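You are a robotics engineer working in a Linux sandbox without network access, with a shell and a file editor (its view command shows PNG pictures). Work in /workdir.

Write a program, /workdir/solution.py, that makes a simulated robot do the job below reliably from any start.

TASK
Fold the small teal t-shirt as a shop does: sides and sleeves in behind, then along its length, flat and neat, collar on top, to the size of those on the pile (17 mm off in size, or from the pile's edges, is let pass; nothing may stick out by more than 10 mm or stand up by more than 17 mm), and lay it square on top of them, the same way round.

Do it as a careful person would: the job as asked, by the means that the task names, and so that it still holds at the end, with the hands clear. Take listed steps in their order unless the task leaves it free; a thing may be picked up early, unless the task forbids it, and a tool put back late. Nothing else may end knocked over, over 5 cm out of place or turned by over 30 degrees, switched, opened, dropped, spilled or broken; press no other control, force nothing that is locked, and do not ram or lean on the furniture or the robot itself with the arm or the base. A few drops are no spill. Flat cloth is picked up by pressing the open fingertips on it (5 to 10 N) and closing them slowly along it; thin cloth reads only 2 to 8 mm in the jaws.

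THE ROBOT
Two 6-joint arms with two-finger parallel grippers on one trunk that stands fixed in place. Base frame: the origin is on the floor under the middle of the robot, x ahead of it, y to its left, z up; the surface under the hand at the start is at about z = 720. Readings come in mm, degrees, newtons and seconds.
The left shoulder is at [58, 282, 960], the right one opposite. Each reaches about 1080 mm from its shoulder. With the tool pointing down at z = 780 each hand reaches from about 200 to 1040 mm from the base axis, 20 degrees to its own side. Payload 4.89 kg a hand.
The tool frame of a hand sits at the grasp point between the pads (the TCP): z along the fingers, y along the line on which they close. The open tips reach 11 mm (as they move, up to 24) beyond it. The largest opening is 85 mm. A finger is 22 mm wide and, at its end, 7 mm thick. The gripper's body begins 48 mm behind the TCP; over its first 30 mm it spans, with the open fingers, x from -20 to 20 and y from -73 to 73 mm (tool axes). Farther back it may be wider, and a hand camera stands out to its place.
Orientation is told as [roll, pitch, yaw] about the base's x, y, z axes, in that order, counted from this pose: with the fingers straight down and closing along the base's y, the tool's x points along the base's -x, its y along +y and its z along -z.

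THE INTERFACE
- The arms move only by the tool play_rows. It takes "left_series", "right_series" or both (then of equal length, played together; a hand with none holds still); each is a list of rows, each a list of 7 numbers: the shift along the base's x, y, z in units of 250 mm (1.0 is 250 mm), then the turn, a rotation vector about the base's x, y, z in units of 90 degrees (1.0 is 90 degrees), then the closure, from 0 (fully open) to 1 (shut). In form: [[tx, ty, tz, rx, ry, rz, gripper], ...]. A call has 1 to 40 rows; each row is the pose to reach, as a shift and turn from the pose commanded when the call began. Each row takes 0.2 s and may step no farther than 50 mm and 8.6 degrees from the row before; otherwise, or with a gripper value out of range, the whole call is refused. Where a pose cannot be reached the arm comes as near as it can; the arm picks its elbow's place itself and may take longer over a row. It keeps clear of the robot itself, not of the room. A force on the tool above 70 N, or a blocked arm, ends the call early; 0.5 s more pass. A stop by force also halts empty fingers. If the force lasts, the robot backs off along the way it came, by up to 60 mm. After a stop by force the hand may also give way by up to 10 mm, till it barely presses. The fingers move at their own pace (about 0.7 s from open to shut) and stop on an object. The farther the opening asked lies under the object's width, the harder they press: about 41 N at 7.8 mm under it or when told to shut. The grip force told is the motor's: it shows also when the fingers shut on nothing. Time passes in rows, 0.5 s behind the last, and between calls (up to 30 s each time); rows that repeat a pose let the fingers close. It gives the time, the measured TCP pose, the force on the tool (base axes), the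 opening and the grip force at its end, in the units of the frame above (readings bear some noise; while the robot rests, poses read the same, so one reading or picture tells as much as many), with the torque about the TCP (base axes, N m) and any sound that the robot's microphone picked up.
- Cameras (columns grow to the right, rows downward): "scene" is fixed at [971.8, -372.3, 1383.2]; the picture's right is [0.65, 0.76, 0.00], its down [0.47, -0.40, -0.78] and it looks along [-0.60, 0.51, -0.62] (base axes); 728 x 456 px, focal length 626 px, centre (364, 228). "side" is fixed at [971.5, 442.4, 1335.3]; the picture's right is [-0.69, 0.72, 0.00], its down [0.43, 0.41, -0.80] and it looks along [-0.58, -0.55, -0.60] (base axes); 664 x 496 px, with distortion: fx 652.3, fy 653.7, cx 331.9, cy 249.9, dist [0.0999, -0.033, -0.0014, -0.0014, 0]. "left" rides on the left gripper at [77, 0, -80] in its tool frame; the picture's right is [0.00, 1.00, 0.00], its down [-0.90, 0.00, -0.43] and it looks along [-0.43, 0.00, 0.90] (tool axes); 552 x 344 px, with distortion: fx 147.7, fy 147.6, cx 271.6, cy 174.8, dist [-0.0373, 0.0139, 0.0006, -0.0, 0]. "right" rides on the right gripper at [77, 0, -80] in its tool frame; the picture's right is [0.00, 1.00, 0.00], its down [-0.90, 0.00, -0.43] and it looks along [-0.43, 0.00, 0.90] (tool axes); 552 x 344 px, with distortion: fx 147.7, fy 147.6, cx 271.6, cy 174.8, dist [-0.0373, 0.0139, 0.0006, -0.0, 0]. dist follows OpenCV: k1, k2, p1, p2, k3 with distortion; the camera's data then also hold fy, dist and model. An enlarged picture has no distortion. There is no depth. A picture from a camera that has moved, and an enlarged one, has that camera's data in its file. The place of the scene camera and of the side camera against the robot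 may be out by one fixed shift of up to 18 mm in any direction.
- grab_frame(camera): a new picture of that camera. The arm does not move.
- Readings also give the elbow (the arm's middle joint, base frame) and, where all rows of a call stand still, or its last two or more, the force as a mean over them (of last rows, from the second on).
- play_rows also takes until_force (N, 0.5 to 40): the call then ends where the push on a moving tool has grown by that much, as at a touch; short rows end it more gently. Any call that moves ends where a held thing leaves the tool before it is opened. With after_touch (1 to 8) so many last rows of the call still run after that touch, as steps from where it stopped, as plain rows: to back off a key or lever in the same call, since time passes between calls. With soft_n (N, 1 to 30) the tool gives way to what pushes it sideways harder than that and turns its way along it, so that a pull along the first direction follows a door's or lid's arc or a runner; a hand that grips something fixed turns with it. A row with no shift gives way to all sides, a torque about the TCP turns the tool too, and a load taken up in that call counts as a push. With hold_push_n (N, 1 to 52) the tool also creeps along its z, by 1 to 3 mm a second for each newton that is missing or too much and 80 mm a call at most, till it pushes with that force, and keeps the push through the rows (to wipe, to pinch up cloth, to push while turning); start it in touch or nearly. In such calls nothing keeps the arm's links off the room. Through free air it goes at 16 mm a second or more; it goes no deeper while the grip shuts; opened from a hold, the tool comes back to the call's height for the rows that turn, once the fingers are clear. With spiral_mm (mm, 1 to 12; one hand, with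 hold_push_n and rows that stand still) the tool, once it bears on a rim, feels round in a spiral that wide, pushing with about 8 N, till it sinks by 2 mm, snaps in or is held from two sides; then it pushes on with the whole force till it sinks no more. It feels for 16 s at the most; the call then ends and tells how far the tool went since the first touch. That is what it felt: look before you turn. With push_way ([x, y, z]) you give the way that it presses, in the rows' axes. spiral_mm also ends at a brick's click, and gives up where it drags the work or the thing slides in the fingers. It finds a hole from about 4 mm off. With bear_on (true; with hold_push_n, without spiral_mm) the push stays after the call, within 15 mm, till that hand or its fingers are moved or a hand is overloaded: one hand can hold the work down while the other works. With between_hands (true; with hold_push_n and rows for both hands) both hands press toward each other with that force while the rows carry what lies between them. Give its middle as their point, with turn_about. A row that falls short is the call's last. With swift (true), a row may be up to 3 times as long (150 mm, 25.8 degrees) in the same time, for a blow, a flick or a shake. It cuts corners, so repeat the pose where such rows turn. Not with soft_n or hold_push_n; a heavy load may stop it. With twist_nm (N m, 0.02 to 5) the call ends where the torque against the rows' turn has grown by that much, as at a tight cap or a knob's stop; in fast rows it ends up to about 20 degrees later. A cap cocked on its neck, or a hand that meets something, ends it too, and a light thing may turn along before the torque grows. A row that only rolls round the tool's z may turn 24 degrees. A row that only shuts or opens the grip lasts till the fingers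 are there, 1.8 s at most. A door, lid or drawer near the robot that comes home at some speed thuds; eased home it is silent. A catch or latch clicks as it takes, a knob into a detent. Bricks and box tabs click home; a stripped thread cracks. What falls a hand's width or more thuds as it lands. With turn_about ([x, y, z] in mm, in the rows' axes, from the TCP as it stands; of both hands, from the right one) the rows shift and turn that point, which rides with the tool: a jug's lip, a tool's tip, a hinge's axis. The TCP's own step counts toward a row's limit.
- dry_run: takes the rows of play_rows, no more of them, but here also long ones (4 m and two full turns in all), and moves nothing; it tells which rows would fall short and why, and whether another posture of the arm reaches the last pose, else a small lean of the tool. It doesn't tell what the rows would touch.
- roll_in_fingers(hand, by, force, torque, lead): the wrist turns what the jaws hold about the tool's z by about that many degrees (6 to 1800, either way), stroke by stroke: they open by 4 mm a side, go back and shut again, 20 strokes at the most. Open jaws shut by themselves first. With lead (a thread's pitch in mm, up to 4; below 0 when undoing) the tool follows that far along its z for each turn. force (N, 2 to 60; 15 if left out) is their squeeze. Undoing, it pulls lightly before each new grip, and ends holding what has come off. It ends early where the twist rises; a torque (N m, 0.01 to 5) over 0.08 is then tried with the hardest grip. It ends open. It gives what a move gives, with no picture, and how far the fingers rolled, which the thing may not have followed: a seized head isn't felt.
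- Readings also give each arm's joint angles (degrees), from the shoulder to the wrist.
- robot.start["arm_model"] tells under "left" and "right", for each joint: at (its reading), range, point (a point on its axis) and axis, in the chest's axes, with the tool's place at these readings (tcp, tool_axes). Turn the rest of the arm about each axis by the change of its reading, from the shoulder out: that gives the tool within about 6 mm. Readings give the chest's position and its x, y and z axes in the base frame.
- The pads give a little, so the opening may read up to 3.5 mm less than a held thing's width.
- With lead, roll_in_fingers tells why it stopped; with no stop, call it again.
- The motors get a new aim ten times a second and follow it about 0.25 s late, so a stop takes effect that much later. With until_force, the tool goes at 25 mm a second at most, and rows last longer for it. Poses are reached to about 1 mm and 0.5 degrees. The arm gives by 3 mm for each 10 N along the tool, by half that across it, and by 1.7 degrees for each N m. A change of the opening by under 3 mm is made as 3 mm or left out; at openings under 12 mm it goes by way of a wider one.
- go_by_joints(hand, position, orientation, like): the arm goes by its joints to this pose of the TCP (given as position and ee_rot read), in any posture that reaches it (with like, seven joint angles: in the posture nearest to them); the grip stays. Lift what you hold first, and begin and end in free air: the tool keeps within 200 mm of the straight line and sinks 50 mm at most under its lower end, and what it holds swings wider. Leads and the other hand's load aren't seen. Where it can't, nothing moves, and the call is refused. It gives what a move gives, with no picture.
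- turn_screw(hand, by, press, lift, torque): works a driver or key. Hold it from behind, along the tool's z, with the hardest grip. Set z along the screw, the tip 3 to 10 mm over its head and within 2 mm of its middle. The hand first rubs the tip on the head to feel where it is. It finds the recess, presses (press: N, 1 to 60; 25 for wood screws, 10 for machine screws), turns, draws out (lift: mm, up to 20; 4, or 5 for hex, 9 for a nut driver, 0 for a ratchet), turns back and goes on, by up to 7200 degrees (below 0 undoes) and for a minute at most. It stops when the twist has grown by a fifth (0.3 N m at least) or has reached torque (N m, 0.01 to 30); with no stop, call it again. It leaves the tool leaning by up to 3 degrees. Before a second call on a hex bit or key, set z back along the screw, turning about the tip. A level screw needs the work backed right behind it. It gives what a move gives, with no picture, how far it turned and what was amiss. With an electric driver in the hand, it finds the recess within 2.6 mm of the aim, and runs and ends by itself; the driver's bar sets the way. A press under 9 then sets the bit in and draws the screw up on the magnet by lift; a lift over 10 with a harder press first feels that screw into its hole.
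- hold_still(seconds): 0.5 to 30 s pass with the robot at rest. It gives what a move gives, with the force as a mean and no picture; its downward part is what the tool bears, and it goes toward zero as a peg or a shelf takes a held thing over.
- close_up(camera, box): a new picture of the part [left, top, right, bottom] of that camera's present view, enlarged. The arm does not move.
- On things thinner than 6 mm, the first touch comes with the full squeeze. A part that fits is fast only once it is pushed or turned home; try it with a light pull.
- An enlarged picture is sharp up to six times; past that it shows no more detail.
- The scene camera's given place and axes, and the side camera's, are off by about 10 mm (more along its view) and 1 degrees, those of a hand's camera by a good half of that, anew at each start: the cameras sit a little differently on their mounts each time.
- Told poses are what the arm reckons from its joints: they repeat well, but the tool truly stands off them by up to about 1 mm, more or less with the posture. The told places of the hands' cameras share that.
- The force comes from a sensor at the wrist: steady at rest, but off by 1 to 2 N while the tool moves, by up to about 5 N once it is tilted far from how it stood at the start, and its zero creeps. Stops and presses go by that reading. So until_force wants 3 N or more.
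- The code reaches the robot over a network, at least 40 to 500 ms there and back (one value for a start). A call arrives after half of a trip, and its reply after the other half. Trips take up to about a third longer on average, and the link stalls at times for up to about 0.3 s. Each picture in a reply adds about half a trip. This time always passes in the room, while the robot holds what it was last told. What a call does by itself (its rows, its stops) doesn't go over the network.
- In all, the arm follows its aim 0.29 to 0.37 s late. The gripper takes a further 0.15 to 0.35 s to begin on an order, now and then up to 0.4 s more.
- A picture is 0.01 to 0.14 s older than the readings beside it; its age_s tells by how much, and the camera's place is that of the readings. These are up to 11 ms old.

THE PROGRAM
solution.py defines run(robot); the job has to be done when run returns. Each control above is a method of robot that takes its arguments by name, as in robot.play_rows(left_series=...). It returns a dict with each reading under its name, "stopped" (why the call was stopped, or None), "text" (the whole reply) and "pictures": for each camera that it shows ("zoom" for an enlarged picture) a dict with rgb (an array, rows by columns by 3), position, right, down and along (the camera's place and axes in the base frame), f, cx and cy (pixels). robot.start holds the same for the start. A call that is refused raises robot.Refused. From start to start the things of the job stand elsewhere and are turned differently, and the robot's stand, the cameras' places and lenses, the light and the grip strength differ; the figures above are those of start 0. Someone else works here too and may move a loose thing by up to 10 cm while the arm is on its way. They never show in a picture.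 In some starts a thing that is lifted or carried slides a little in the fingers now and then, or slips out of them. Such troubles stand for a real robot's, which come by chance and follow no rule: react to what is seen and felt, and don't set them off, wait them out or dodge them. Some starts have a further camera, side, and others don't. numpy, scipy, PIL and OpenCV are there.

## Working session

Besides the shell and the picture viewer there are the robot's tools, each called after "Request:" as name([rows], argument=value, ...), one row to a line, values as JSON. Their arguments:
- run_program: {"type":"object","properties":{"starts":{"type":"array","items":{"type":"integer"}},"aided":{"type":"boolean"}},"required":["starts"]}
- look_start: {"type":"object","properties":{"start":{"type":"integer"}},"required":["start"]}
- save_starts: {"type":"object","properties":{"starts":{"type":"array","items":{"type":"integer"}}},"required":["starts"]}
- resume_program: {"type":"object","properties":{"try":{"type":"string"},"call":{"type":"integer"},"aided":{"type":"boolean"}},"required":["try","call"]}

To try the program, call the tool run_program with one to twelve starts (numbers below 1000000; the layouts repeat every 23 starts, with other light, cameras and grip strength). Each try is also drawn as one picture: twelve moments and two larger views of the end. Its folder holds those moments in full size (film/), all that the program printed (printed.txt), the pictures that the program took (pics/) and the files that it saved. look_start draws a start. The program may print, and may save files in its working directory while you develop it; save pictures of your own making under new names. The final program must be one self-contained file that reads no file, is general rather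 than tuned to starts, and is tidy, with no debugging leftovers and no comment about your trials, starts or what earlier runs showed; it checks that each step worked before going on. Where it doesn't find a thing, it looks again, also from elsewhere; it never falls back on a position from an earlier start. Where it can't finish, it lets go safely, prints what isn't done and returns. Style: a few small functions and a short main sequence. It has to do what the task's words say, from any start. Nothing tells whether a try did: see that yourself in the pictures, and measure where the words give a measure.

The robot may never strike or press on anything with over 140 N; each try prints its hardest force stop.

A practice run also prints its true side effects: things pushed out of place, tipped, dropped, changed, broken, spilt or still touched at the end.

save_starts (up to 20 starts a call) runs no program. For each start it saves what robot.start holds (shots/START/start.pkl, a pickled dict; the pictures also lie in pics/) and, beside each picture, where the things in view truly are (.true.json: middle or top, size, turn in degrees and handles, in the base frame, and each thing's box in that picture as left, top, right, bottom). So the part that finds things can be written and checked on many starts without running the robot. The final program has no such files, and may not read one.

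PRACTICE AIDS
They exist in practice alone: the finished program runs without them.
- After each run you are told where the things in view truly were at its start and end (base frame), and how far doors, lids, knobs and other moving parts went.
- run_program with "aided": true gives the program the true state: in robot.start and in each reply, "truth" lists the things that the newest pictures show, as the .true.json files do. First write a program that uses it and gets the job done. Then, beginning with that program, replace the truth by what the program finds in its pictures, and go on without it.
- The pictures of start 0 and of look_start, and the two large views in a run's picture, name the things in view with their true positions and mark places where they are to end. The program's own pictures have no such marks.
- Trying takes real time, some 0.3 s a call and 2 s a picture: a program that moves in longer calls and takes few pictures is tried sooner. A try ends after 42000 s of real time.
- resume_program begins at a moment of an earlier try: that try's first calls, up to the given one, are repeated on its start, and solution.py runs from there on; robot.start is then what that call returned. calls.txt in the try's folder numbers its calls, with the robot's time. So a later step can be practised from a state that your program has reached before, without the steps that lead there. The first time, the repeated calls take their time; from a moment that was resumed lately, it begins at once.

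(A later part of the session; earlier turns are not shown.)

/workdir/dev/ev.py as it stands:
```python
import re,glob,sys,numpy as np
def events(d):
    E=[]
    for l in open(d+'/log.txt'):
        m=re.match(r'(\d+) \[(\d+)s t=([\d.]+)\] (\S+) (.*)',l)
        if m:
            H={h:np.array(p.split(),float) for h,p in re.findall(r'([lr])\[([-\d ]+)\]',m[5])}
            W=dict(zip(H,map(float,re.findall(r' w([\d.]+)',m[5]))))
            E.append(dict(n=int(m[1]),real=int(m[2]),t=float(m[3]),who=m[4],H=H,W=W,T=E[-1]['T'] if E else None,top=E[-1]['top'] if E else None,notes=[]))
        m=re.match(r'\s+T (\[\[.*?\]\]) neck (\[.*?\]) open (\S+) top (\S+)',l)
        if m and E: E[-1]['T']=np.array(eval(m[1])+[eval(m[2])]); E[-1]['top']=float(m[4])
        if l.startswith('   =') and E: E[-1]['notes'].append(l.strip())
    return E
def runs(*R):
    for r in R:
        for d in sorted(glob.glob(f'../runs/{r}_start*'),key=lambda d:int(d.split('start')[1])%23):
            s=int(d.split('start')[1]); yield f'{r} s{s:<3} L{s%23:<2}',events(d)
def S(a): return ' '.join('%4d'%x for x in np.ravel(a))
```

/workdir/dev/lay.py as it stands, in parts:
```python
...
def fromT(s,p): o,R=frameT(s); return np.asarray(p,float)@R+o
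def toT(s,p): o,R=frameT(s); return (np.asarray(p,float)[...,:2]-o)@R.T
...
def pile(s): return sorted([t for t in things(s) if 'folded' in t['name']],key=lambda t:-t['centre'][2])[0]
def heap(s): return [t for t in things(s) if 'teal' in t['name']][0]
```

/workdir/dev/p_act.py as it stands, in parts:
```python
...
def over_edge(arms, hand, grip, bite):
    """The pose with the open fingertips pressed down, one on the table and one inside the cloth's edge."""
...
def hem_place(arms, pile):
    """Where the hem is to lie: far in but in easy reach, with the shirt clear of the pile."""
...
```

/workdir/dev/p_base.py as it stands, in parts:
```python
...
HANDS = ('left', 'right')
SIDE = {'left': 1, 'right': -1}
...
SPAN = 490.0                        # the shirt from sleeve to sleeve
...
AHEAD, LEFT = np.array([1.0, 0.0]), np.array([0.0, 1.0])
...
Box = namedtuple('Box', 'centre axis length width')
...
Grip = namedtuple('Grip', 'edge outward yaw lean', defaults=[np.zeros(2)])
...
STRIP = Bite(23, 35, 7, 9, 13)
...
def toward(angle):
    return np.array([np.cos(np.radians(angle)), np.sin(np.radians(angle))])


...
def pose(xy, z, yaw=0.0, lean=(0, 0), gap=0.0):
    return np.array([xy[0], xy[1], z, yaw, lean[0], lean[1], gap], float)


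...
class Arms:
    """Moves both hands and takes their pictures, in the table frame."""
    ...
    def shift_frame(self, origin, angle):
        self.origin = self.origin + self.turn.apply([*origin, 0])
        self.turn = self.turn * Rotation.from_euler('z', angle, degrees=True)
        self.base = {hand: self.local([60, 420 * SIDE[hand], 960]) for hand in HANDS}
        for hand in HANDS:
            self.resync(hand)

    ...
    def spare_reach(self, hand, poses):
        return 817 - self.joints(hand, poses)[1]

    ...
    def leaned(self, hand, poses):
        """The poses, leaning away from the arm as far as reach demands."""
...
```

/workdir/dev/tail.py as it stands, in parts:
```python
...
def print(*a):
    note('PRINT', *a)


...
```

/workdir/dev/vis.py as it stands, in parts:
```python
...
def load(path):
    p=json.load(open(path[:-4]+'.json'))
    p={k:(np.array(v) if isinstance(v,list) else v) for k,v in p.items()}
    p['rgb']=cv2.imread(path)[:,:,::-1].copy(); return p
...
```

```bash
cd /workdir/dev; cat lay.py; python3 - <<'P'
import lay,numpy as np
for n in range(23):
    pl=lay.pile(n); hp=lay.heap(n); o=np.array([430,0])
    L=lay.toT(n,np.array([60,420.]))[:2]-o; R=lay.toT(n,np.array([60,-420.]))[:2]-o
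    ax=lay.toT(n,pl['centre'][:2]+np.array([np.cos(np.radians(pl['yaw']+90)),np.sin(np.radians(pl['yaw']+90))]))-lay.toT(n,pl['centre'][:2])
    print(n,'Lbase',L.round(),'Rbase',R.round(),'pile',(lay.toT(n,pl['centre'][:2])[:2]-o).round(),'ang %.0f'%np.degrees(np.arctan2(ax[1],ax[0])),'heap',(lay.toT(n,np.array(hp['corners'])[:,:2].mean(0))[:2]-o).round())
P
python3 - <<'P'
import re,glob
for d in sorted(glob.glob('/workdir/runs/02[56]_start*')):
    L=open(d+'/log.txt').read().split('\n')
    o=[]
    for i,l in enumerate(L):
        if re.search(r'(turn_by_hem|lay_by_hem)>lay_out>hang_and_lay',l):
            m=re.findall(r'[lr]\[(\S+) (\S+) .*?F\[(\S+) (\S+) (\S+)\]',l); o.append('%d:%.1f'%(float(m[0][1])-float(m[1][1]),(float(m[1][3])-float(m[0][3]))/2))
    print(d[-12:],*o)
P
```

```text
import json,glob,numpy as np,pickle
SH={0:(0,0),1:(-50,-50),2:(-50,50),3:(0,0),4:(100,-100),5:(0,50),6:(0,100),7:(100,0),8:(-50,100),9:(100,150),10:(106,35),11:(-100,-200),12:(50,-50),13:(150,50),14:(-50,50),15:(0,150),16:(0,50),17:(-50,-150),18:(-35,35),19:(0,-100),20:(100,50),21:(-50,-50),22:(50,-50)}
def frameT(s):
    s%=23; a=np.radians(-45 if s in(10,18) else 0); return np.array(SH[s],float),np.array([[np.cos(a),np.sin(a)],[-np.sin(a),np.cos(a)]])
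def fromT(s,p): o,R=frameT(s); return np.asarray(p,float)@R+o
def toT(s,p): o,R=frameT(s); return (np.asarray(p,float)[...,:2]-o)@R.T
def things(s):
    T={}
    for f in glob.glob(f'/workdir/shots/{s%23}/pics/*.true.json'):
        for t in json.load(open(f))['things']: T[(t['name'],tuple(t['centre']))]=t
    return list(T.values())
def pile(s): return sorted([t for t in things(s) if 'folded' in t['name']],key=lambda t:-t['centre'][2])[0]
def heap(s): return [t for t in things(s) if 'teal' in t['name']][0]
0 Lbase [-370.  420.] Rbase [-370. -420.] pile [ 324. -290.] ang -7 heap [259.  22.]
1 Lbase [-320.  470.] Rbase [-320. -370.] pile [ 175. -254.] ang -3 heap [280.  -8.]
2 Lbase [-320.  370.] Rbase [-320. -470.] pile [ 214. -293.] ang 2 heap [256. -16.]
3 Lbase [-370.  420.] Rbase [-370. -420.] pile [ 209. -298.] ang -4 heap [216.  54.]
4 Lbase [-470.  520.] Rbase [-470. -320.] pile [ 227. -242.] ang -6 heap [192.   9.]
5 Lbase [-370.  370.] Rbase [-370. -470.] pile [ 339. -244.] ang -17 heap [200. -31.]
6 Lbase [-370.  320.] Rbase [-370. -520.] pile [ 326. -204.] ang -4 heap [277.   2.]
7 Lbase [-470.  420.] Rbase [-470. -420.] pile [ 312. -223.] ang 9 heap [270.  40.]
8 Lbase [-320.  320.] Rbase [-320. -520.] pile [ 306. -273.] ang 6 heap [286.  75.]
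9 Lbase [-470.  270.] Rbase [-470. -570.] pile [ 294. -280.] ang 11 heap [263. 101.]
10 Lbase [-735.  240.] Rbase [-141. -354.] pile [ 298. -285.] ang 9 heap [266.  59.]
11 Lbase [-270.  620.] Rbase [-270. -220.] pile [ 333. -303.] ang -5 heap [256.  50.]
12 Lbase [-420.  470.] Rbase [-420. -370.] pile [ 272. -287.] ang 14 heap [273.  51.]
13 Lbase [-520.  370.] Rbase [-520. -470.] pile [ 227. -278.] ang 31 heap [193.  36.]
14 Lbase [-320.  370.] Rbase [-320. -470.] pile [ 193. -290.] ang 10 heap [296. -32.]
15 Lbase [-370.  270.] Rbase [-370. -570.] pile [ 277. -229.] ang 33 heap [282. -12.]
16 Lbase [-370.  370.] Rbase [-370. -470.] pile [ 260. -253.] ang 20 heap [215.  81.]
17 Lbase [-320.  570.] Rbase [-320. -270.] pile [ 259. -234.] ang -27 heap [206.  28.]
18 Lbase [-635.  339.] Rbase [ -41. -255.] pile [ 286. -220.] ang 1 heap [252.  20.]
19 Lbase [-370.  520.] Rbase [-370. -320.] pile [ 327. -314.] ang -3 heap [202.  -2.]
20 Lbase [-470.  370.] Rbase [-470. -470.] pile [ 237. -222.] ang -12 heap [192.   8.]
21 Lbase [-320.  470.] Rbase [-320. -370.] pile [ 270. -243.] ang 0 heap [268.  26.]
22 Lbase [-420.  470.] Rbase [-420. -370.] pile [ 203. -310.] ang 13 heap [200.  29.]
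025_start105 260:0.8 279:2.5 274:1.8
025_start112 261:-0.1 285:2.2 280:1.8
025_start133 260:-0.1 316:1.6 311:1.8
025_start156 260:-0.2 292:1.1 287:0.8
/025_start52 261:0.3 305:3.0 301:2.3 261:0.0 301:2.5 297:1.8
/025_start53 261:0.6 281:2.1 276:1.7
/025_start63
/025_start73 261:0.0 318:2.3 314:1.8
/025_start78 260:0.3 300:2.5 295:1.9
/025_start80 262:0.3 310:2.5 306:2.5
/025_start82 261:0.5 336:1.9 330:0.7
/025_start84 260:0.2 314:3.2 310:2.5
026_start101 261:0.4 299:3.1 293:2.1 259:1.5 274:3.2 271:2.5 261:2.8 271:4.3 266:3.0
026_start107 260:0.4 315:2.8 310:2.1 262:0.4 307:2.5 304:2.0 262:0.3 298:2.6 294:1.6
026_start128 260:0.8 287:3.0 283:2.7
026_start135 261:0.5 311:2.8 307:2.4
026_start151 262:0.6 291:3.0 286:1.5 260:0.6 283:2.3 278:1.6 261:1.0 282:2.4 277:1.6
026_start179 260:0.5 314:2.2 308:0.9
026_start202 261:0.6 327:2.0 321:1.1
/026_start60 260:0.4 312:2.2 307:1.7
/026_start67 260:0.2 317:2.4 312:1.6
/026_start76 260:0.9 285:3.0 279:2.4
/026_start86 261:0.2 318:2.1 314:1.1
/026_start96 260:-0.2 295:1.5 290:1.1
```

```bash
cd /workdir/dev; python3 - <<'P'
from ev import *
for name,E in runs('025','026'):
    i=[k for k,e in enumerate(E) if e['who'].endswith('fold_length>turn_over')]
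    if not i: continue
    i=i[-1]; td=[k for k in range(i) if 'fold_length>pinch>touch_down' in E[k]['who']]
    H0=dict(E[td[0]]['H'])
    a=E[td[0]-1]['T']; p=E[i-1]; t=E[i]; r=E[i+1]['T']
    c=(t['H']['l'][1]+t['H']['r'][1])/2; o=np.array([0,c])
    print(name,'L',S(p['H']['l'][[0,1,3,4,5]]-[0,c,0,0,0]),'R',S(p['H']['r'][[0,1,3,4,5]]-[0,c,0,0,0]),'|hem',S(a[:2,:2]-o),'|to',S([t['H']['l'][0],t['H']['r'][0]]),'|',S(r[:2,:2]-o),'|nk',S(r[4,:2]-o),'w',p['W']['l'],p['W']['r'])
P
```

```text
025 s73  L4  L  431   74  -72    4  -42 R  434  -27   63   10   44 |hem  444   30  426   13 |to   33   41 |   -9    5   -7   -9 |nk   30    4 w 3.5 3.3
025 s52  L6  L  434   15  -96   -8   -8 R  422  -86   83   -3   39 |hem  430  -27  434  -45 |to   50   37 |   36    4   28  -13 |nk   24    1 w 3.3 3.3
025 s53  L7  L  400   42  -90   -7  -45 R  409  -52   60   10   41 |hem  414   -8  407   -7 |to   32   23 |    3    6   12  -14 |nk   -2   -4 w 3.2 2.0
025 s78  L9  L  379   76  -87   -7   -9 R  380  -24   63   10   45 |hem  395   33  368   13 |to   -2    9 |  -28   10   -1  -15 |nk  -17   21 w 3.3 3.7
025 s80  L11 L  471   28  -93   -7   -9 R  466  -72   87   -7    9 |hem  474  -22  467  -41 |to  104   95 |   83   -4   92  -28 |nk   63    0 w 3.5 3.5
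025 s105 L13 L  390   52  -75    3  -46 R  392  -51   45   17   36 |hem  399   17  383   -6 |to   14   12 |  -19   31  -19  -16 |nk  -13    5 w 2.8 3.2
025 s82  L13 L  400   58  -59    7  -34 R  409  -42   31   28   34 |hem  404   13  402   -2 |to   93   87 |   36   24   28  -23 |nk   -2    7 w 3.1 3.1
025 s84  L15 L  416   34  -94   -8   -9 R  416  -59   71    5   44 |hem  423   -4  420  -24 |to  112  102 |   78   22   83  -19 |nk   19    6 w 3.2 2.9
025 s133 L18 L  357   61  -29   24  -30 R  352  -40   91   -7    9 |hem  354   16  358    0 |to  -45  -34 |  -33   54  -29  -17 |nk   -3  -11 w 3.1 3.1
025 s156 L18 L  366   55  -29   27  -32 R  357  -41   91   -7    9 |hem  357   16  362   -5 |to  -34  -22 |  -25   20  -25  -30 |nk  -12  -14 w 3.6 3.1
025 s112 L20 L  383   50  -90   -7  -11 R  392  -45   60   14   46 |hem  396   22  384   -4 |to   75   69 |   34   25   35   -4 |nk  -16    0 w 3.1 3.7
026 s96  L4  L  436   45  -60    6  -34 R  437  -52   59   10   40 |hem  432  -15  436    3 |to   50   50 |   34   11   60  -46 |nk   26  -10 w 2.8 2.0
026 s76  L7  L  409   40  -78   -3  -33 R  401  -59   72    6   46 |hem  422    6  399   -8 |to   29   24 |  -15   37    9  -36 |nk    2   14 w 3.6 3.1
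026 s151 L13 L  415   -7  -54   11  -38 R  404 -107   51   21   43 |hem  407  -54  399  -62 |to   46   27 |   20   44   15  -49 |nk   12    2 w 2.7 2.4
026 s128 L13 L  388   73  -71    4  -43 R  394  -29   48   21   43 |hem  397   34  384   17 |to    7   15 |  -22   28  -16  -62 |nk  -15    7 w 3.7 4.0
026 s60  L14 L  465   46  -91   -7   -9 R  468  -52   89   -6   30 |hem  469   17  462   -4 |to   97   91 |   81    6   85   -6 |nk   63    0 w 3.6 2.3
026 s107 L15 L  430   32  -91   -7   -9 R  427  -65   58   10   38 |hem  420  -33  433  -21 |to   44   41 |   36  -16   22  -34 |nk   22    2 w 3.1 3.1
026 s86  L17 L  387   76  -86   -7   -9 R  393  -19   94   -8    9 |hem  403   36  392   22 |to   12   17 |   -7   -1    0  -10 |nk  -12   -3 w 3.7 3.1
026 s202 L18 L  338   33  -47   20  -41 R  335  -63   88   -7    9 |hem  332  -10  353  -21 |to  -29  -33 |  -42   32  -33  -13 |nk   -4  -42 w 3.2 2.8
026 s179 L18 L  363   39  -32   26  -34 R  357  -62   88   -7   10 |hem  352   -7  369  -21 |to  -29  -29 |  -47   55  -26   -5 |nk  -11  -13 w 3.6 3.2
026 s135 L20 L  385   42  -90   -7  -15 R  383  -50   60   11   42 |hem  384  -15  372  -27 |to   -7   -5 |  -11   -8   24  -44 |nk  -15   -1 w 2.8 2.4
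026 s67  L21 L  482   53  -90   -7   -9 R  481  -49   90   -7   24 |hem  495    5  481   -9 |to  100   99 |   77   17   95  -20 |nk   74   -4 w 3.5 3.5
```

```bash
cd /workdir/dev; python3 - <<'P'
import lay
print(lay.heap(0)); print(lay.pile(0))
P
grep -n "pat>" -A1 ../runs/026_start135/log.txt | cut -c1-200 | head -20; grep -n "pat>" -A1 ../runs/026_start60/log.txt | cut -c1-200 | head -20; grep "= hold\|= packet" ../runs/026_start135/log.txt | cut -c1-330; cat st.py | head -50
```

```text
{'name': 'small teal t-shirt', 'centre': [700.0, 25.0, 746.0], 'corners': [[603.0, 90.0, 725.0], [618.0, -33.0, 751.0], [771.0, -91.0, 727.0], [764.0, 120.0, 728.0]], 'top_z': 793.0, 'own_corners': [[716.0, 13.0, 721.0], [699.0, 78.0, 721.0], [688.0, 119.0, 725.0], [743.0, -65.0, 721.0]], 'lies_open': 0.24, 'neck': [732.0, 135.0, 721.0], 'box': [158, 154, 238, 206]}
{'name': 'folded t-shirt', 'centre': [754.0, -290.0, 772.0], 'size': [189.0, 229.0, 21.0], 'yaw': -97.0, 'tilt': 0, 'foot_top_z': [762.0, 782.0], 'box': [45, 171, 132, 231]}
235:130 [7325s t=274.5] pat>pat l[151 -264 131 -101 11 -7] F[-0.6 -0.4 -1.2] w12.0 r[123 -408 130 79 13 3] F[1.3 1.1 -0.4] w11.6  
236:131 [7382s t=276.9] pat>pat l[200 -274 131 -101 11 -7] F[-0.3 0.1 -1.1] w11.6 r[172 -417 131 79 13 3] F[1.7 1.5 0.0] w11.6  
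237-      T [[320, -344, 69], [286, -396, 68], [246, -349, 72], [249, -413, 94]] neck [332, -377, 64] open 0.26 top 824.0
238:132 [7428s t=279.3] pat>pat l[248 -283 131 -101 11 -7] F[-0.2 -0.5 -0.7] w12.0 r[221 -427 130 79 13 2] F[1.3 1.3 -0.1] w11.6  
239-      T [[320, -344, 69], [286, -396, 68], [246, -349, 71], [249, -413, 92]] neck [332, -377, 64] open 0.26 top 822.0
240:133 [7484s t=281.6] pat>pat l[296 -293 131 -101 11 -7] F[-0.1 -0.4 -0.9] w12.0 r[269 -436 131 79 13 3] F[1.3 1.6 -0.2] w11.6  
241-      T [[320, -344, 68], [286, -396, 67], [246, -349, 71], [249, -411, 89]] neck [334, -377, 64] open 0.26 top 822.0
242:134 [7490s t=283.0] pat>pat l[296 -232 216 -101 11 -7] F[-0.8 -0.1 -0.8] w12.0 r[269 -376 215 79 13 2] F[1.5 1.6 0.0] w11.6  
243-135 [7503s t=286.7] _run_code>pat l[249 385 300 0 0 0] F[-0.6 -0.2 -0.2] w85.2 r[250 -386 300 0 0 0] F[0.0 0.6 -0.3] w84.8  
244:136 close_up scene _run_code>pat>_zoom
245:137 close_up side _run_code>pat>_zoom
246-138 [7516s t=288.9] check_result>look>view_from>approach l[249 385 300 0 0 0] F[-0.6 0.0 0.1] w85.2 r[229 -324 379 0 0 0] F[-0.3 0.2 -0.1] w84.8  
227:124 [6826s t=275.3] pat>pat l[84 -348 124 -82 16 -21] F[0.0 0.0 -1.2] w11.7 r[111 -493 124 100 14 -11] F[0.6 0.1 -0.4] w12.0  
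228:125 [6887s t=277.8] pat>pat l[133 -339 124 -82 16 -21] F[-0.3 -0.2 -0.9] w11.7 r[160 -484 124 100 14 -11] F[0.5 0.0 -0.1] w12.0  
229-      T [[256, -346, 67], [269, -423, 68], [224, -341, 81], [230, -441, 85]] neck [298, -386, 64] open 0.28 top 817.0
230:126 [6961s t=280.4] pat>pat l[181 -330 124 -82 16 -21] F[0.2 0.9 -0.8] w11.7 r[210 -475 124 100 14 -11] F[0.6 -0.1 -0.4] w12.0  
231-      T [[256, -345, 66], [269, -423, 67], [224, -341, 80], [230, -441, 84]] neck [297, -386, 64] open 0.28 top 815.0
232:127 [7023s t=282.9] pat>pat l[231 -321 124 -82 16 -21] F[0.2 0.4 -0.4] w11.7 r[258 -466 124 100 14 -11] F[0.3 0.1 -0.8] w12.0  
233-      T [[258, -345, 67], [270, -423, 67], [224, -341, 75], [231, -440, 83]] neck [300, -385, 64] open 0.29 top 816.0
234:128 [7027s t=284.4] pat>pat l[231 -260 209 -82 16 -21] F[0.4 0.0 -0.7] w11.7 r[258 -405 209 100 14 -11] F[0.3 0.0 -0.5] w12.0  
235-129 [7041s t=288.2] _run_code>pat l[250 385 300 0 0 0] F[-0.1 -0.4 -0.6] w85.3 r[250 -384 301 0 0 0] F[0.1 0.4 0.1] w85.3  
236:130 close_up scene _run_code>pat>_zoom
237:131 close_up side _run_code>pat>_zoom
238-132 [7056s t=290.8] check_result>look>view_from>approach l[250 384 301 0 0 0] F[0.4 -0.6 -0.4] w85.3 r[191 -372 380 0 0 0] F[-0.5 0.5 -0.2] w85.3  
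   = hold 5 45 0 -5 66 0
   = packet Box(centre=array([73.75, -6.  ]), axis=array([1., 0.]), length=np.float64(218.5), width=np.float64(158.0)) Box(centre=array([ 229.3478771 , -353.33108212]), axis=array([ 0.98092198, -0.19440183]), length=np.float64(225.37393212276913), width=np.float64(186.10860914842195)) 65.93976752911
   = hold 5 45 0 -5 66 0
"""stages: spread, after each fold step, strip, packet, final"""
import sys
from lk import *
run=sys.argv[1]; cols=sys.argv[2].split(','); res=float(sys.argv[3]); S=sys.argv[4:] or sorted([d.split('start')[1] for d in glob.glob(f'../runs/{run}_start*')],key=int)
ims=[]
for s in S:
    d=f'../runs/{run}_start{s}'; a,P=pics(d); L=open(d+'/log.txt').read()
    for p in P: pass
    print(s,[(p[0],p[1].replace('>look>view_from','')[-22:]) for p in P])
    break
```

```bash
cd /workdir/dev; python3 - <<'P'
from ev import *
import re
for r in ('024','025','026'):
  for d in sorted(glob.glob(f'../runs/{r}_start*'),key=lambda d:int(d.split('start')[1])%23):
    s=int(d.split('start')[1]); E=events(d); L=open(d+'/log.txt').read()
    i=[k for k,e in enumerate(E) if e['who'].endswith('stack>let_go')]
    if not i: continue
    i=i[-1]
    m=re.findall(r'= look_at_pile Box\(centre=\((.*?)\), axis=\((.*?)\), length',L)[-1]; c,ax=[np.array(eval(x)) for x in m]; R=np.array([ax,[-ax[1],ax[0]]])
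    F=lambda q:(q[...,:2]-c)@R.T
    hold=re.findall(r'= hold (.*)',L)[-1]
    pk=re.findall(r'= packet Box\(centre=array\((.*?)\), axis=array\((.*?)\), length=np.float64\((.*?)\), width=np.float64\((.*?)\)',L)[-1]; pc,pa,pl,pw=[np.array(eval(x)) for x in pk]; PR=np.array([pa,[-pa[1],pa[0]]])
    k=[k for k,e in enumerate(E) if 'lift_packet>pinch>approach' in e['who']][0]; T0=(E[k]['T'][:,:2]-pc)@PR.T
    j=[k for k,e in enumerate(E) if e['who'].endswith('lift_packet')][-1]; hm=(E[j]['H']['l'][:2]+E[j]['H']['r'][:2])/2; T1=(E[j]['T'][:,:2]-hm)@PR.T
    T=F(E[-1]['T']); h=E[i-1]['H']
    print(r,f's{s:<3} L{s%23:<2} hold {hold:<20} pk %3.0f %3.0f'%(pl,pw),'| table nk %3d hem %3d'%(T0[4,1],T0[:2,1].mean()),'| hang nk %3d hem %3d'%(T1[4,1],T1[:2,1].mean()),'| hands %3d'%F((h['l']+h['r'])/2)[1],'| end nk',S(T[4]),'hem %3d'%T[:2,1].mean(),S(T[:2]))
P
```

```text
024 s47  L1  hold -13 45 0 -23 66 0    pk 219 182 | table nk  -4 hem   0 | hang nk   1 hem   0 | hands  -1 | end nk  103   -9 hem  -9   79   19   77  -39
024 s48  L2  hold -10 45 0 -20 66 0    pk 214 182 | table nk   1 hem  -5 | hang nk   8 hem   1 | hands  -2 | end nk  106    9 hem   0   95   41  103  -42
024 s50  L4  hold 5 45 0 -26 78 0      pk 222 174 | table nk   1 hem   0 | hang nk  -7 hem   5 | hands   3 | end nk  103   -8 hem  -4  114   39   87  -48
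024 s54  L8  hold -16 45 0 -26 66 0    pk 215 170 | table nk  -8 hem -12 | hang nk  -6 hem   8 | hands  -1 | end nk  114   -4 hem  11  113   54   93  -31
024 s57  L11 hold 5 45 0 -29 78 7      pk 223 174 | table nk  -2 hem   7 | hang nk  -6 hem   3 | hands   3 | end nk  109  -15 hem   8   78   49   75  -32
024 s61  L15 hold -3 45 41 -13 66 0    pk 234 174 | table nk  -3 hem   0 | hang nk  11 hem  -4 | hands   3 | end nk   95   21 hem -12   23   33   58  -57
024 s65  L19 hold 2 45 0 -29 78 0      pk 220 180 | table nk   6 hem  -2 | hang nk   7 hem  -1 | hands   3 | end nk  108   -1 hem  10  103   72   94  -50
024 s89  L20 hold 5 45 0 -5 66 0       pk 230 176 | table nk  14 hem  -2 | hang nk  -1 hem  -8 | hands  -1 | end nk  124   -9 hem  -1   52   29   37  -32
025 s73  L4  hold 5 45 0 -23 78 0      pk 224 173 | table nk   4 hem   0 | hang nk  -4 hem   6 | hands   2 | end nk   79   -4 hem   7  123   42   99  -28
025 s52  L6  hold 5 45 0 -5 66 0       pk 218 171 | table nk  -1 hem  -6 | hang nk   0 hem  -1 | hands  -1 | end nk  108   -9 hem   1   83   30   84  -28
025 s53  L7  hold 5 45 0 -14 66 0      pk 214 156 | table nk  -4 hem  -3 | hang nk  -3 hem   4 | hands  -3 | end nk  111  -16 hem  -2  109   51   90  -57
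025 s78  L9  hold -16 45 8 -27 66 0    pk 214 172 | table nk  21 hem  -1 | hang nk  32 hem  -5 | hands   0 | end nk  108   33 hem -11   97   41   65  -64
025 s80  L11 hold 5 45 0 -29 78 7      pk 220 169 | table nk  -1 hem -16 | hang nk -10 hem -11 | hands   3 | end nk  113  -18 hem -15   93    6   81  -37
025 s105 L13 hold -22 45 9 -30 66 0    pk 211 170 | table nk   5 hem   7 | hang nk  18 hem  23 | hands   0 | end nk  104   20 hem  28  100   78   93  -22
025 s82  L13 hold -8 45 23 -18 66 0    pk 228 178 | table nk   8 hem   1 | hang nk  13 hem  -5 | hands   1 | end nk  107    6 hem  -9   64   30   73  -50
025 s84  L15 hold -4 45 40 -14 66 0    pk 249 177 | table nk   0 hem   0 | hang nk  -2 hem   9 | hands   3 | end nk  119  -15 hem   7   40   47    2  -33
025 s133 L18 hold 5 3 0 -26 78 18      pk 193 178 | table nk -13 hem  18 | hang nk   6 hem  36 | hands   3 | end nk   95   15 hem  37   76  107   57  -31
025 s156 L18 hold 5 3 0 -26 78 20      pk 200 176 | table nk -14 hem  -4 | hang nk -23 hem  40 | hands   3 | end nk   99  -27 hem  21   84   97   76  -55
025 s112 L20 hold 5 45 0 -5 66 0       pk 236 170 | table nk   0 hem  11 | hang nk   4 hem  16 | hands  -1 | end nk  118    1 hem  14   28   48   35  -18
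026 s96  L4  hold 5 45 0 -29 66 0      pk 216 158 | table nk -11 hem -17 | hang nk  -7 hem -13 | hands  -1 | end nk  113   -6 hem -16  100   28   69  -62
026 s76  L7  hold 2 45 0 -14 66 0      pk 220 172 | table nk  12 hem  -1 | hang nk  14 hem  26 | hands  -2 | end nk  108   10 hem  37  106  108   84  -33
026 s151 L13 hold -10 45 20 -20 66 0   pk 218 175 | table nk  -1 hem  -5 | hang nk   5 hem   4 | hands   1 | end nk  101    5 hem   6   85   75   78  -61
026 s128 L13 hold -16 45 10 -26 66 0   pk 214 163 | table nk   7 hem -15 | hang nk  18 hem   1 | hands   0 | end nk  107   11 hem  -1   99   59   96  -62
026 s60  L14 hold -13 45 0 -23 66 0    pk 227 168 | table nk   0 hem   0 | hang nk   1 hem  10 | hands  -1 | end nk  110   -3 hem   4   77   43   74  -34
026 s107 L15 hold -7 45 37 -17 66 0    pk 216 174 | table nk   1 hem -25 | hang nk  -1 hem -15 | hands   3 | end nk  101   -6 hem -26   82   10   86  -63
026 s86  L17 hold 5 45 0 -8 66 0       pk 222 166 | table nk  -1 hem  -4 | hang nk  -5 hem  -5 | hands  -1 | end nk  112  -13 hem -11   91   10   79  -33
026 s202 L18 hold 5 3 0 -26 78 18      pk 212 174 | table nk -42 hem   8 | hang nk -38 hem   6 | hands   5 | end nk  104  -38 hem   2   66   75   50  -70
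026 s179 L18 hold 5 3 0 -26 78 22      pk 214 168 | table nk -13 hem  24 | hang nk -24 hem  38 | hands   4 | end nk   89  -34 hem  32   46   94   57  -29
026 s135 L20 hold 5 45 0 -5 66 0       pk 218 158 | table nk  -2 hem -27 | hang nk  -8 hem  -3 | hands   0 | end nk  107   -3 hem  -2   87   26   63  -31
026 s67  L21 hold 5 45 0 -5 66 0       pk 221 166 | table nk  -3 hem   0 | hang nk  -8 hem   0 | hands   0 | end nk  114  -16 hem   0   99   23   84  -21
```

```bash
cd /workdir/dev; cat hm.py; cat variants.py; python3 - <<'P'
import pickle,glob
for n in (0,23,46,69,92,18): 
    try:
        s=pickle.load(open(f'/workdir/shots/{n}/start.pkl','rb')); print(n,s['left_position'],s['right_position'],s['pictures']['left']['f'],s['pictures']['left']['cx'])
    except Exception as e: print(n,e)
P
grep -h "^KEY" ../runs/026_start{179,202,128,151}/log.txt; grep -n "def pat" -A14 tail_023.py | head -50
```

```text
import sys
from fin import *
def heightmap(b,ps,h,half=(140,125),res=1.0):
    zs=np.arange(-30,52,1.5); C=[]
    for z in zs:
        V=[]
        for p in ps:
            rgb,_=top_view(b,p,h+z,(0,0),half,res); g=np.log(rgb.sum(2)+20); g=cv2.GaussianBlur(g,(0,0),.9)-cv2.GaussianBlur(g,(0,0),5); V.append(g/np.sqrt(cv2.GaussianBlur(g*g,(0,0),5)+1e-5))
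        C.append(cv2.GaussianBlur(sum(V[i]*V[j] for i,j in combinations(range(len(V)),2)),(0,0),5))
    C=np.array(C); H=zs[C.argmax(0)].astype(np.float32); return cv2.medianBlur(H,5),C.max(0)/3
if __name__=='__main__':
    run=sys.argv[1]; ims=[]
    for s in sys.argv[2:]:
        d=f'../runs/{run}_start{s}'; a,P=pics(d,'_stereo'); L=open(d+'/log.txt').read(); c,ax,ln,w,pc,pax,pl,pw,h=packet_of(L); b=framed(a,pc,pax)
        for k in range(0,len(P),3):
            ps=[dict(load(p[2]),hand=p[3]) for p in P[k:k+3]]; H,Q=heightmap(b,ps,h)
            rgb,_=top_view(b,ps[1],h+20,(0,0),(140,125),1.0); m=blobs(is_teal(rgb)|((rgb[...,0]>1.4*rgb[...,2])&(cv2.erode(cv2.morphologyEx(is_teal(rgb).astype(np.uint8),cv2.MORPH_CLOSE,np.ones((81,81))),np.ones((9,9)))>0)))[0]
            im=cv2.applyColorMap(np.clip(H*255/42,0,255).astype(np.uint8),cv2.COLORMAP_TURBO); im[~m]=0; im[Q<.15]//=3
            v=H[(cv2.erode(m.astype(np.uint8),np.ones((13,13)))>0)&(Q>.15)]; print(s,k,'pct 10 50 90 99',np.percentile(v,(10,50,90,99)).round(),'q',np.median(Q[m]).round(2))
            ims.append(im[::-1,::-1].copy())
        im=tile(b,P[-2][2],P[-2][3],(0,0),(140,125),1.0,h+20,f's{s}',0); cv2.rectangle(im,(125-94,140-114),(125+94,140+114),(255,255,255),1); ims.append(im)
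    mont(ims,6,'v.png',(250,280))
V={}
0 [547.3, 277.3, 1067.7] [620.9, -259.2, 1020.0] 147.7 271.6
23 [522.3, 301.8, 1022.0] [531.3, -179.2, 1047.1] 147.7 271.6
46 [670.7, 333.0, 1066.1] [585.2, -250.2, 1037.8] 147.7 271.6
69 [591.1, 279.5, 1031.6] [512.7, -225.9, 1082.4] 147.7 271.6
92 [557.0, 282.9, 1034.3] [530.7, -180.4, 1072.6] 147.7 271.6
18 [558.5, -45.4, 1019.2] [447.8, -475.4, 1039.3] 147.7 271.6
KEY (466, -87, 1035, 516, -554, 1014) {}
KEY (560, -30, 1047, 439, -553, 1058) {}
KEY (544, 273, 1072, 640, -223, 1083) {}
KEY (557, 273, 1016, 592, -125, 1023) {}
157:def pat(arms, pile, height, holds):
158-    _pat(arms, pile, height, holds)
159-    _stereo(arms, pile, height)
160-    arms.move({h: [parked(h)] for h in HANDS})
161-    _zoom(np.r_[pile.centre, height], 170)
162-
163-
164-def run(robot):
165-    key = tuple(round(x) for h in HANDS for x in robot.start[h + '_position'])
166-    TUNE.update(VARIANTS.get(key, {}))
167-    note('KEY', key, VARIANTS.get(key, {}))
168-    try:
169-        globals().get('experiment', _run)(Spy(robot))
170-    except Exception:
171-        note(traceback.format_exc())
```

```bash
cd /workdir/dev; for s in 023_start41 023_start64; do echo == $s; grep "hem_place\|PRINT\|fold_length\|lay_out>hang_and_lay" ../runs/$s/log.txt | grep -v close_up | cut -c1-190 | tail -7; done; cat > q.py <<'P'
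import lay,pickle,numpy as np
exec(open('p_base.py').read()); exec(open('p_act.py').read())
class R: pass
def arms_for(n):
    r=R(); r.start=pickle.load(open(f'/workdir/shots/{n}/start.pkl','rb')); a=Arms(r)
    pl=lay.pile(n); c=lay.toT(n,pl['centre'][:2])-[430,0]; ang=pl['yaw']+90+(45 if n in(10,18) else 0); ax=toward(ang)
    a.shift_frame(lay.fromT(n,(430,0)),-45 if n in(10,18) else 0)
    half=(abs(ax[0])*189+abs(ax[1])*229)/2
    lane=min(max((a.base['left'][1]+a.base['right'][1])/2,c[1]+half+SPAN/2+45),404-SPAN/2-25)
    a.shift_frame((0,lane),0); a.wall[1]=-555-lane
    return a,Box(c-[0,lane],ax,229,189),lane
P
python3 - <<'P'
exec(open('q.py').read())
for n in range(23):
    a,pile,lane=arms_for(n)
    try: end,ln=hem_place(a,pile)
    except Failed: print(n,'fail'); continue
    st={h:round(20-a.spare_reach(h,pose((end+10,ln+85*SIDE[h]),0))[0]) for h in HANDS}
    cr={h:[round(a.spare_reach(h,pose((x,y-190*SIDE[h]),0))[0]) for x,y in((160,0),(110,ln/2))] for h in HANDS}
    print(n,'lane',round(lane),'hem',end,ln,'strain',st,'cross',cr)
a,pile,lane=arms_for(18)
for x in (350,370,390,410,430):
    try: print(x,over_edge(a,'left',Grip(np.array([x,52.]),AHEAD,-90,LEFT*-9),STRIP).round())
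    except Failed: print(x,'no')
for x in range(400,470,10): print(x,a.leaned('left',pose((x,150),8,-90,(-15,0)))[0,4:6].round(), a.spare_reach('left',a.leaned('left',pose((x,150),8,-90,(-15,0)))).round())
P
```

```text
== 023_start41
55 [3172s t=126.1] spread>turn_by_hem>lay_out>hang_and_lay l[0 147 450 -90 -9 -8] F[-2.4 -1.8 0.3] w1.6 r[0 -146 450 -90 -9 -7] F[2.2 1.8 -0.5] w2.4 stopped in row 8 (left hand): the force o
57 [3338s t=131.8] lay_out>hang_and_lay l[390 143 9 -90 27 -3] F[-2.1 -0.7 2.3] w1.6 r[390 -144 8 -90 -15 -1] F[1.0 1.1 0.0] w2.4  
66 [3780s t=159.5] lay_out>hang_and_lay l[0 130 450 -90 -6 -7] F[-0.2 -0.8 0.7] w2.8 r[0 -130 450 90 -6 -5] F[0.8 0.1 -0.4] w2.4  
67 [3827s t=161.4] spread>lay_by_hem>lay_out>hang_and_lay l[0 141 451 -90 -9 -7] F[-1.6 -1.8 0.5] w2.8 r[0 -142 451 90 -9 -5] F[1.9 2.2 0.0] w2.4 stopped in row 7 (left hand): the force on t
69 [3987s t=167.0] lay_out>hang_and_lay l[390 139 8 -90 27 -3] F[-1.5 -0.7 2.5] w2.8 r[390 -139 7 90 -15 -1] F[0.8 1.6 0.4] w2.4  
113 [5347s t=256.4] fold>fold_length>pinch>approach l[408 70 109 -15 37 -26] F[0.6 0.3 1.8] w35.6 r[400 -34 109 90 -7 8] F[-0.6 0.1 0.4] w34.8  
PRINT Not done: the left hand does not reach the cloth
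== 023_start64
36 [1681s t=73.3] spread>open_up>lay_out>hang_and_lay l[0 196 450 -90 -15 -12] F[-0.6 -1.5 0.5] w2.8 r[0 -196 450 90 -15 -12] F[1.9 2.5 -0.7] w5.6 stopped in row 6 (left hand): the force on 
38 [2021s t=79.2] lay_out>hang_and_lay l[400 194 8 -90 29 -1] F[-1.9 0.2 0.0] w2.8 r[401 -194 8 90 -15 0] F[1.5 2.0 -0.7] w5.6  
54 [3112s t=118.9] lay_out>hang_and_lay l[0 130 451 -90 -9 -6] F[-0.2 -0.5 0.5] w2.4 r[0 -131 450 -90 -9 -6] F[0.9 0.9 -1.2] w1.8  
55 [3188s t=121.4] spread>turn_by_hem>lay_out>hang_and_lay l[0 150 449 -90 -12 -6] F[-1.5 -1.9 0.3] w2.4 r[0 -150 450 -90 -12 -6] F[2.0 2.6 -1.1] w1.8 stopped in row 9 (right hand): the forc
57 [3370s t=127.3] lay_out>hang_and_lay l[390 148 9 -90 27 -3] F[-1.9 0.3 0.2] w2.4 r[390 -148 8 -90 -15 0] F[2.2 2.8 -0.9] w1.8  
101 [4732s t=215.5] fold>fold_length>pinch>approach l[414 72 110 -12 39 -24] F[0.4 2.0 -1.2] w34.6 r[406 -34 109 93 -7 9] F[0.1 1.1 -1.2] w35.7  
PRINT Not done: the left hand does not reach the cloth
0 lane 108 hem 450 -10 strain {'left': -44, 'right': 30} cross {'left': [199, 231], 'right': [34, 68]}
1 lane 134 hem 480 0 strain {'left': -59, 'right': 5} cross {'left': [217, 250], 'right': [83, 111]}
2 lane 95 hem 470 0 strain {'left': -85, 'right': 27} cross {'left': [262, 298], 'right': [32, 58]}
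3 lane 94 hem 450 0 strain {'left': -43, 'right': 28} cross {'left': [189, 225], 'right': [45, 75]}
4 lane 134 hem 430 0 strain {'left': 52, 'right': 76} cross {'left': [74, 110], 'right': [26, 60]}
5 lane 134 hem 430 -30 strain {'left': -77, 'right': 40} cross {'left': [250, 278], 'right': [-29, 11]}
6 lane 134 hem 430 -20 strain {'left': -89, 'right': 73} cross {'left': [281, 315], 'right': [-71, -36]}
7 lane 134 hem 410 -10 strain {'left': 8, 'right': 96} cross {'left': [138, 175], 'right': [-49, -13]}
8 lane 123 hem 430 -10 strain {'left': -139, 'right': 31} cross {'left': [314, 350], 'right': [-35, -7]}
9 lane 125 hem 390 -90 strain {'left': -24, 'right': 108} cross {'left': [215, 236], 'right': [-161, -95]}
10 fail
11 lane 134 hem 480 0 strain {'left': -48, 'right': -102} cross {'left': [127, 153], 'right': [236, 266]}
12 lane 122 hem 430 -40 strain {'left': 5, 'right': 29} cross {'left': [137, 159], 'right': [31, 79]}
13 lane 134 hem 390 -90 strain {'left': 45, 'right': 110} cross {'left': [125, 141], 'right': [-120, -53]}
14 lane 113 hem 470 -10 strain {'left': -87, 'right': 31} cross {'left': [274, 307], 'right': [17, 47]}
15 lane 134 hem 420 0 strain {'left': -106, 'right': 106} cross {'left': [309, 352], 'right': [-114, -89]}
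16 lane 134 hem 430 -20 strain {'left': -80, 'right': 45} cross {'left': [250, 282], 'right': [-29, 7]}
17 lane 134 hem 410 0 strain {'left': -89, 'right': -102} cross {'left': [139, 169], 'right': [165, 195]}
18 lane 134 hem 360 0 strain {'left': 107, 'right': -403} cross {'left': [39, 84], 'right': [319, 334]}
19 lane 100 hem 480 0 strain {'left': 17, 'right': 17} cross {'left': [120, 152], 'right': [120, 152]}
20 lane 134 hem 390 0 strain {'left': -24, 'right': 108} cross {'left': [168, 209], 'right': [-88, -57]}
21 lane 134 hem 480 0 strain {'left': -59, 'right': 5} cross {'left': [217, 250], 'right': [83, 111]}
22 lane 98 hem 430 -10 strain {'left': 3, 'right': 31} cross {'left': [120, 152], 'right': [50, 86]}
350 [349.  48.  -1. -45.  17. -36.  35.]
370 [370.  49.  -1. -30.  23. -30.  35.]
390 [390.  49.  -1. -30.  32. -35.  35.]
410 [410.  50.  -1. -15.  39. -27.  35.]
430 no
400 [30. -2.] [10.]
410 [34. -3.] [11.]
420 [38. -3.] [10.]
430 [44. -3.] [11.]
440 [46. -3.] [3.]
450 [46. -3.] [-7.]
460 [46. -3.] [-17.]
```

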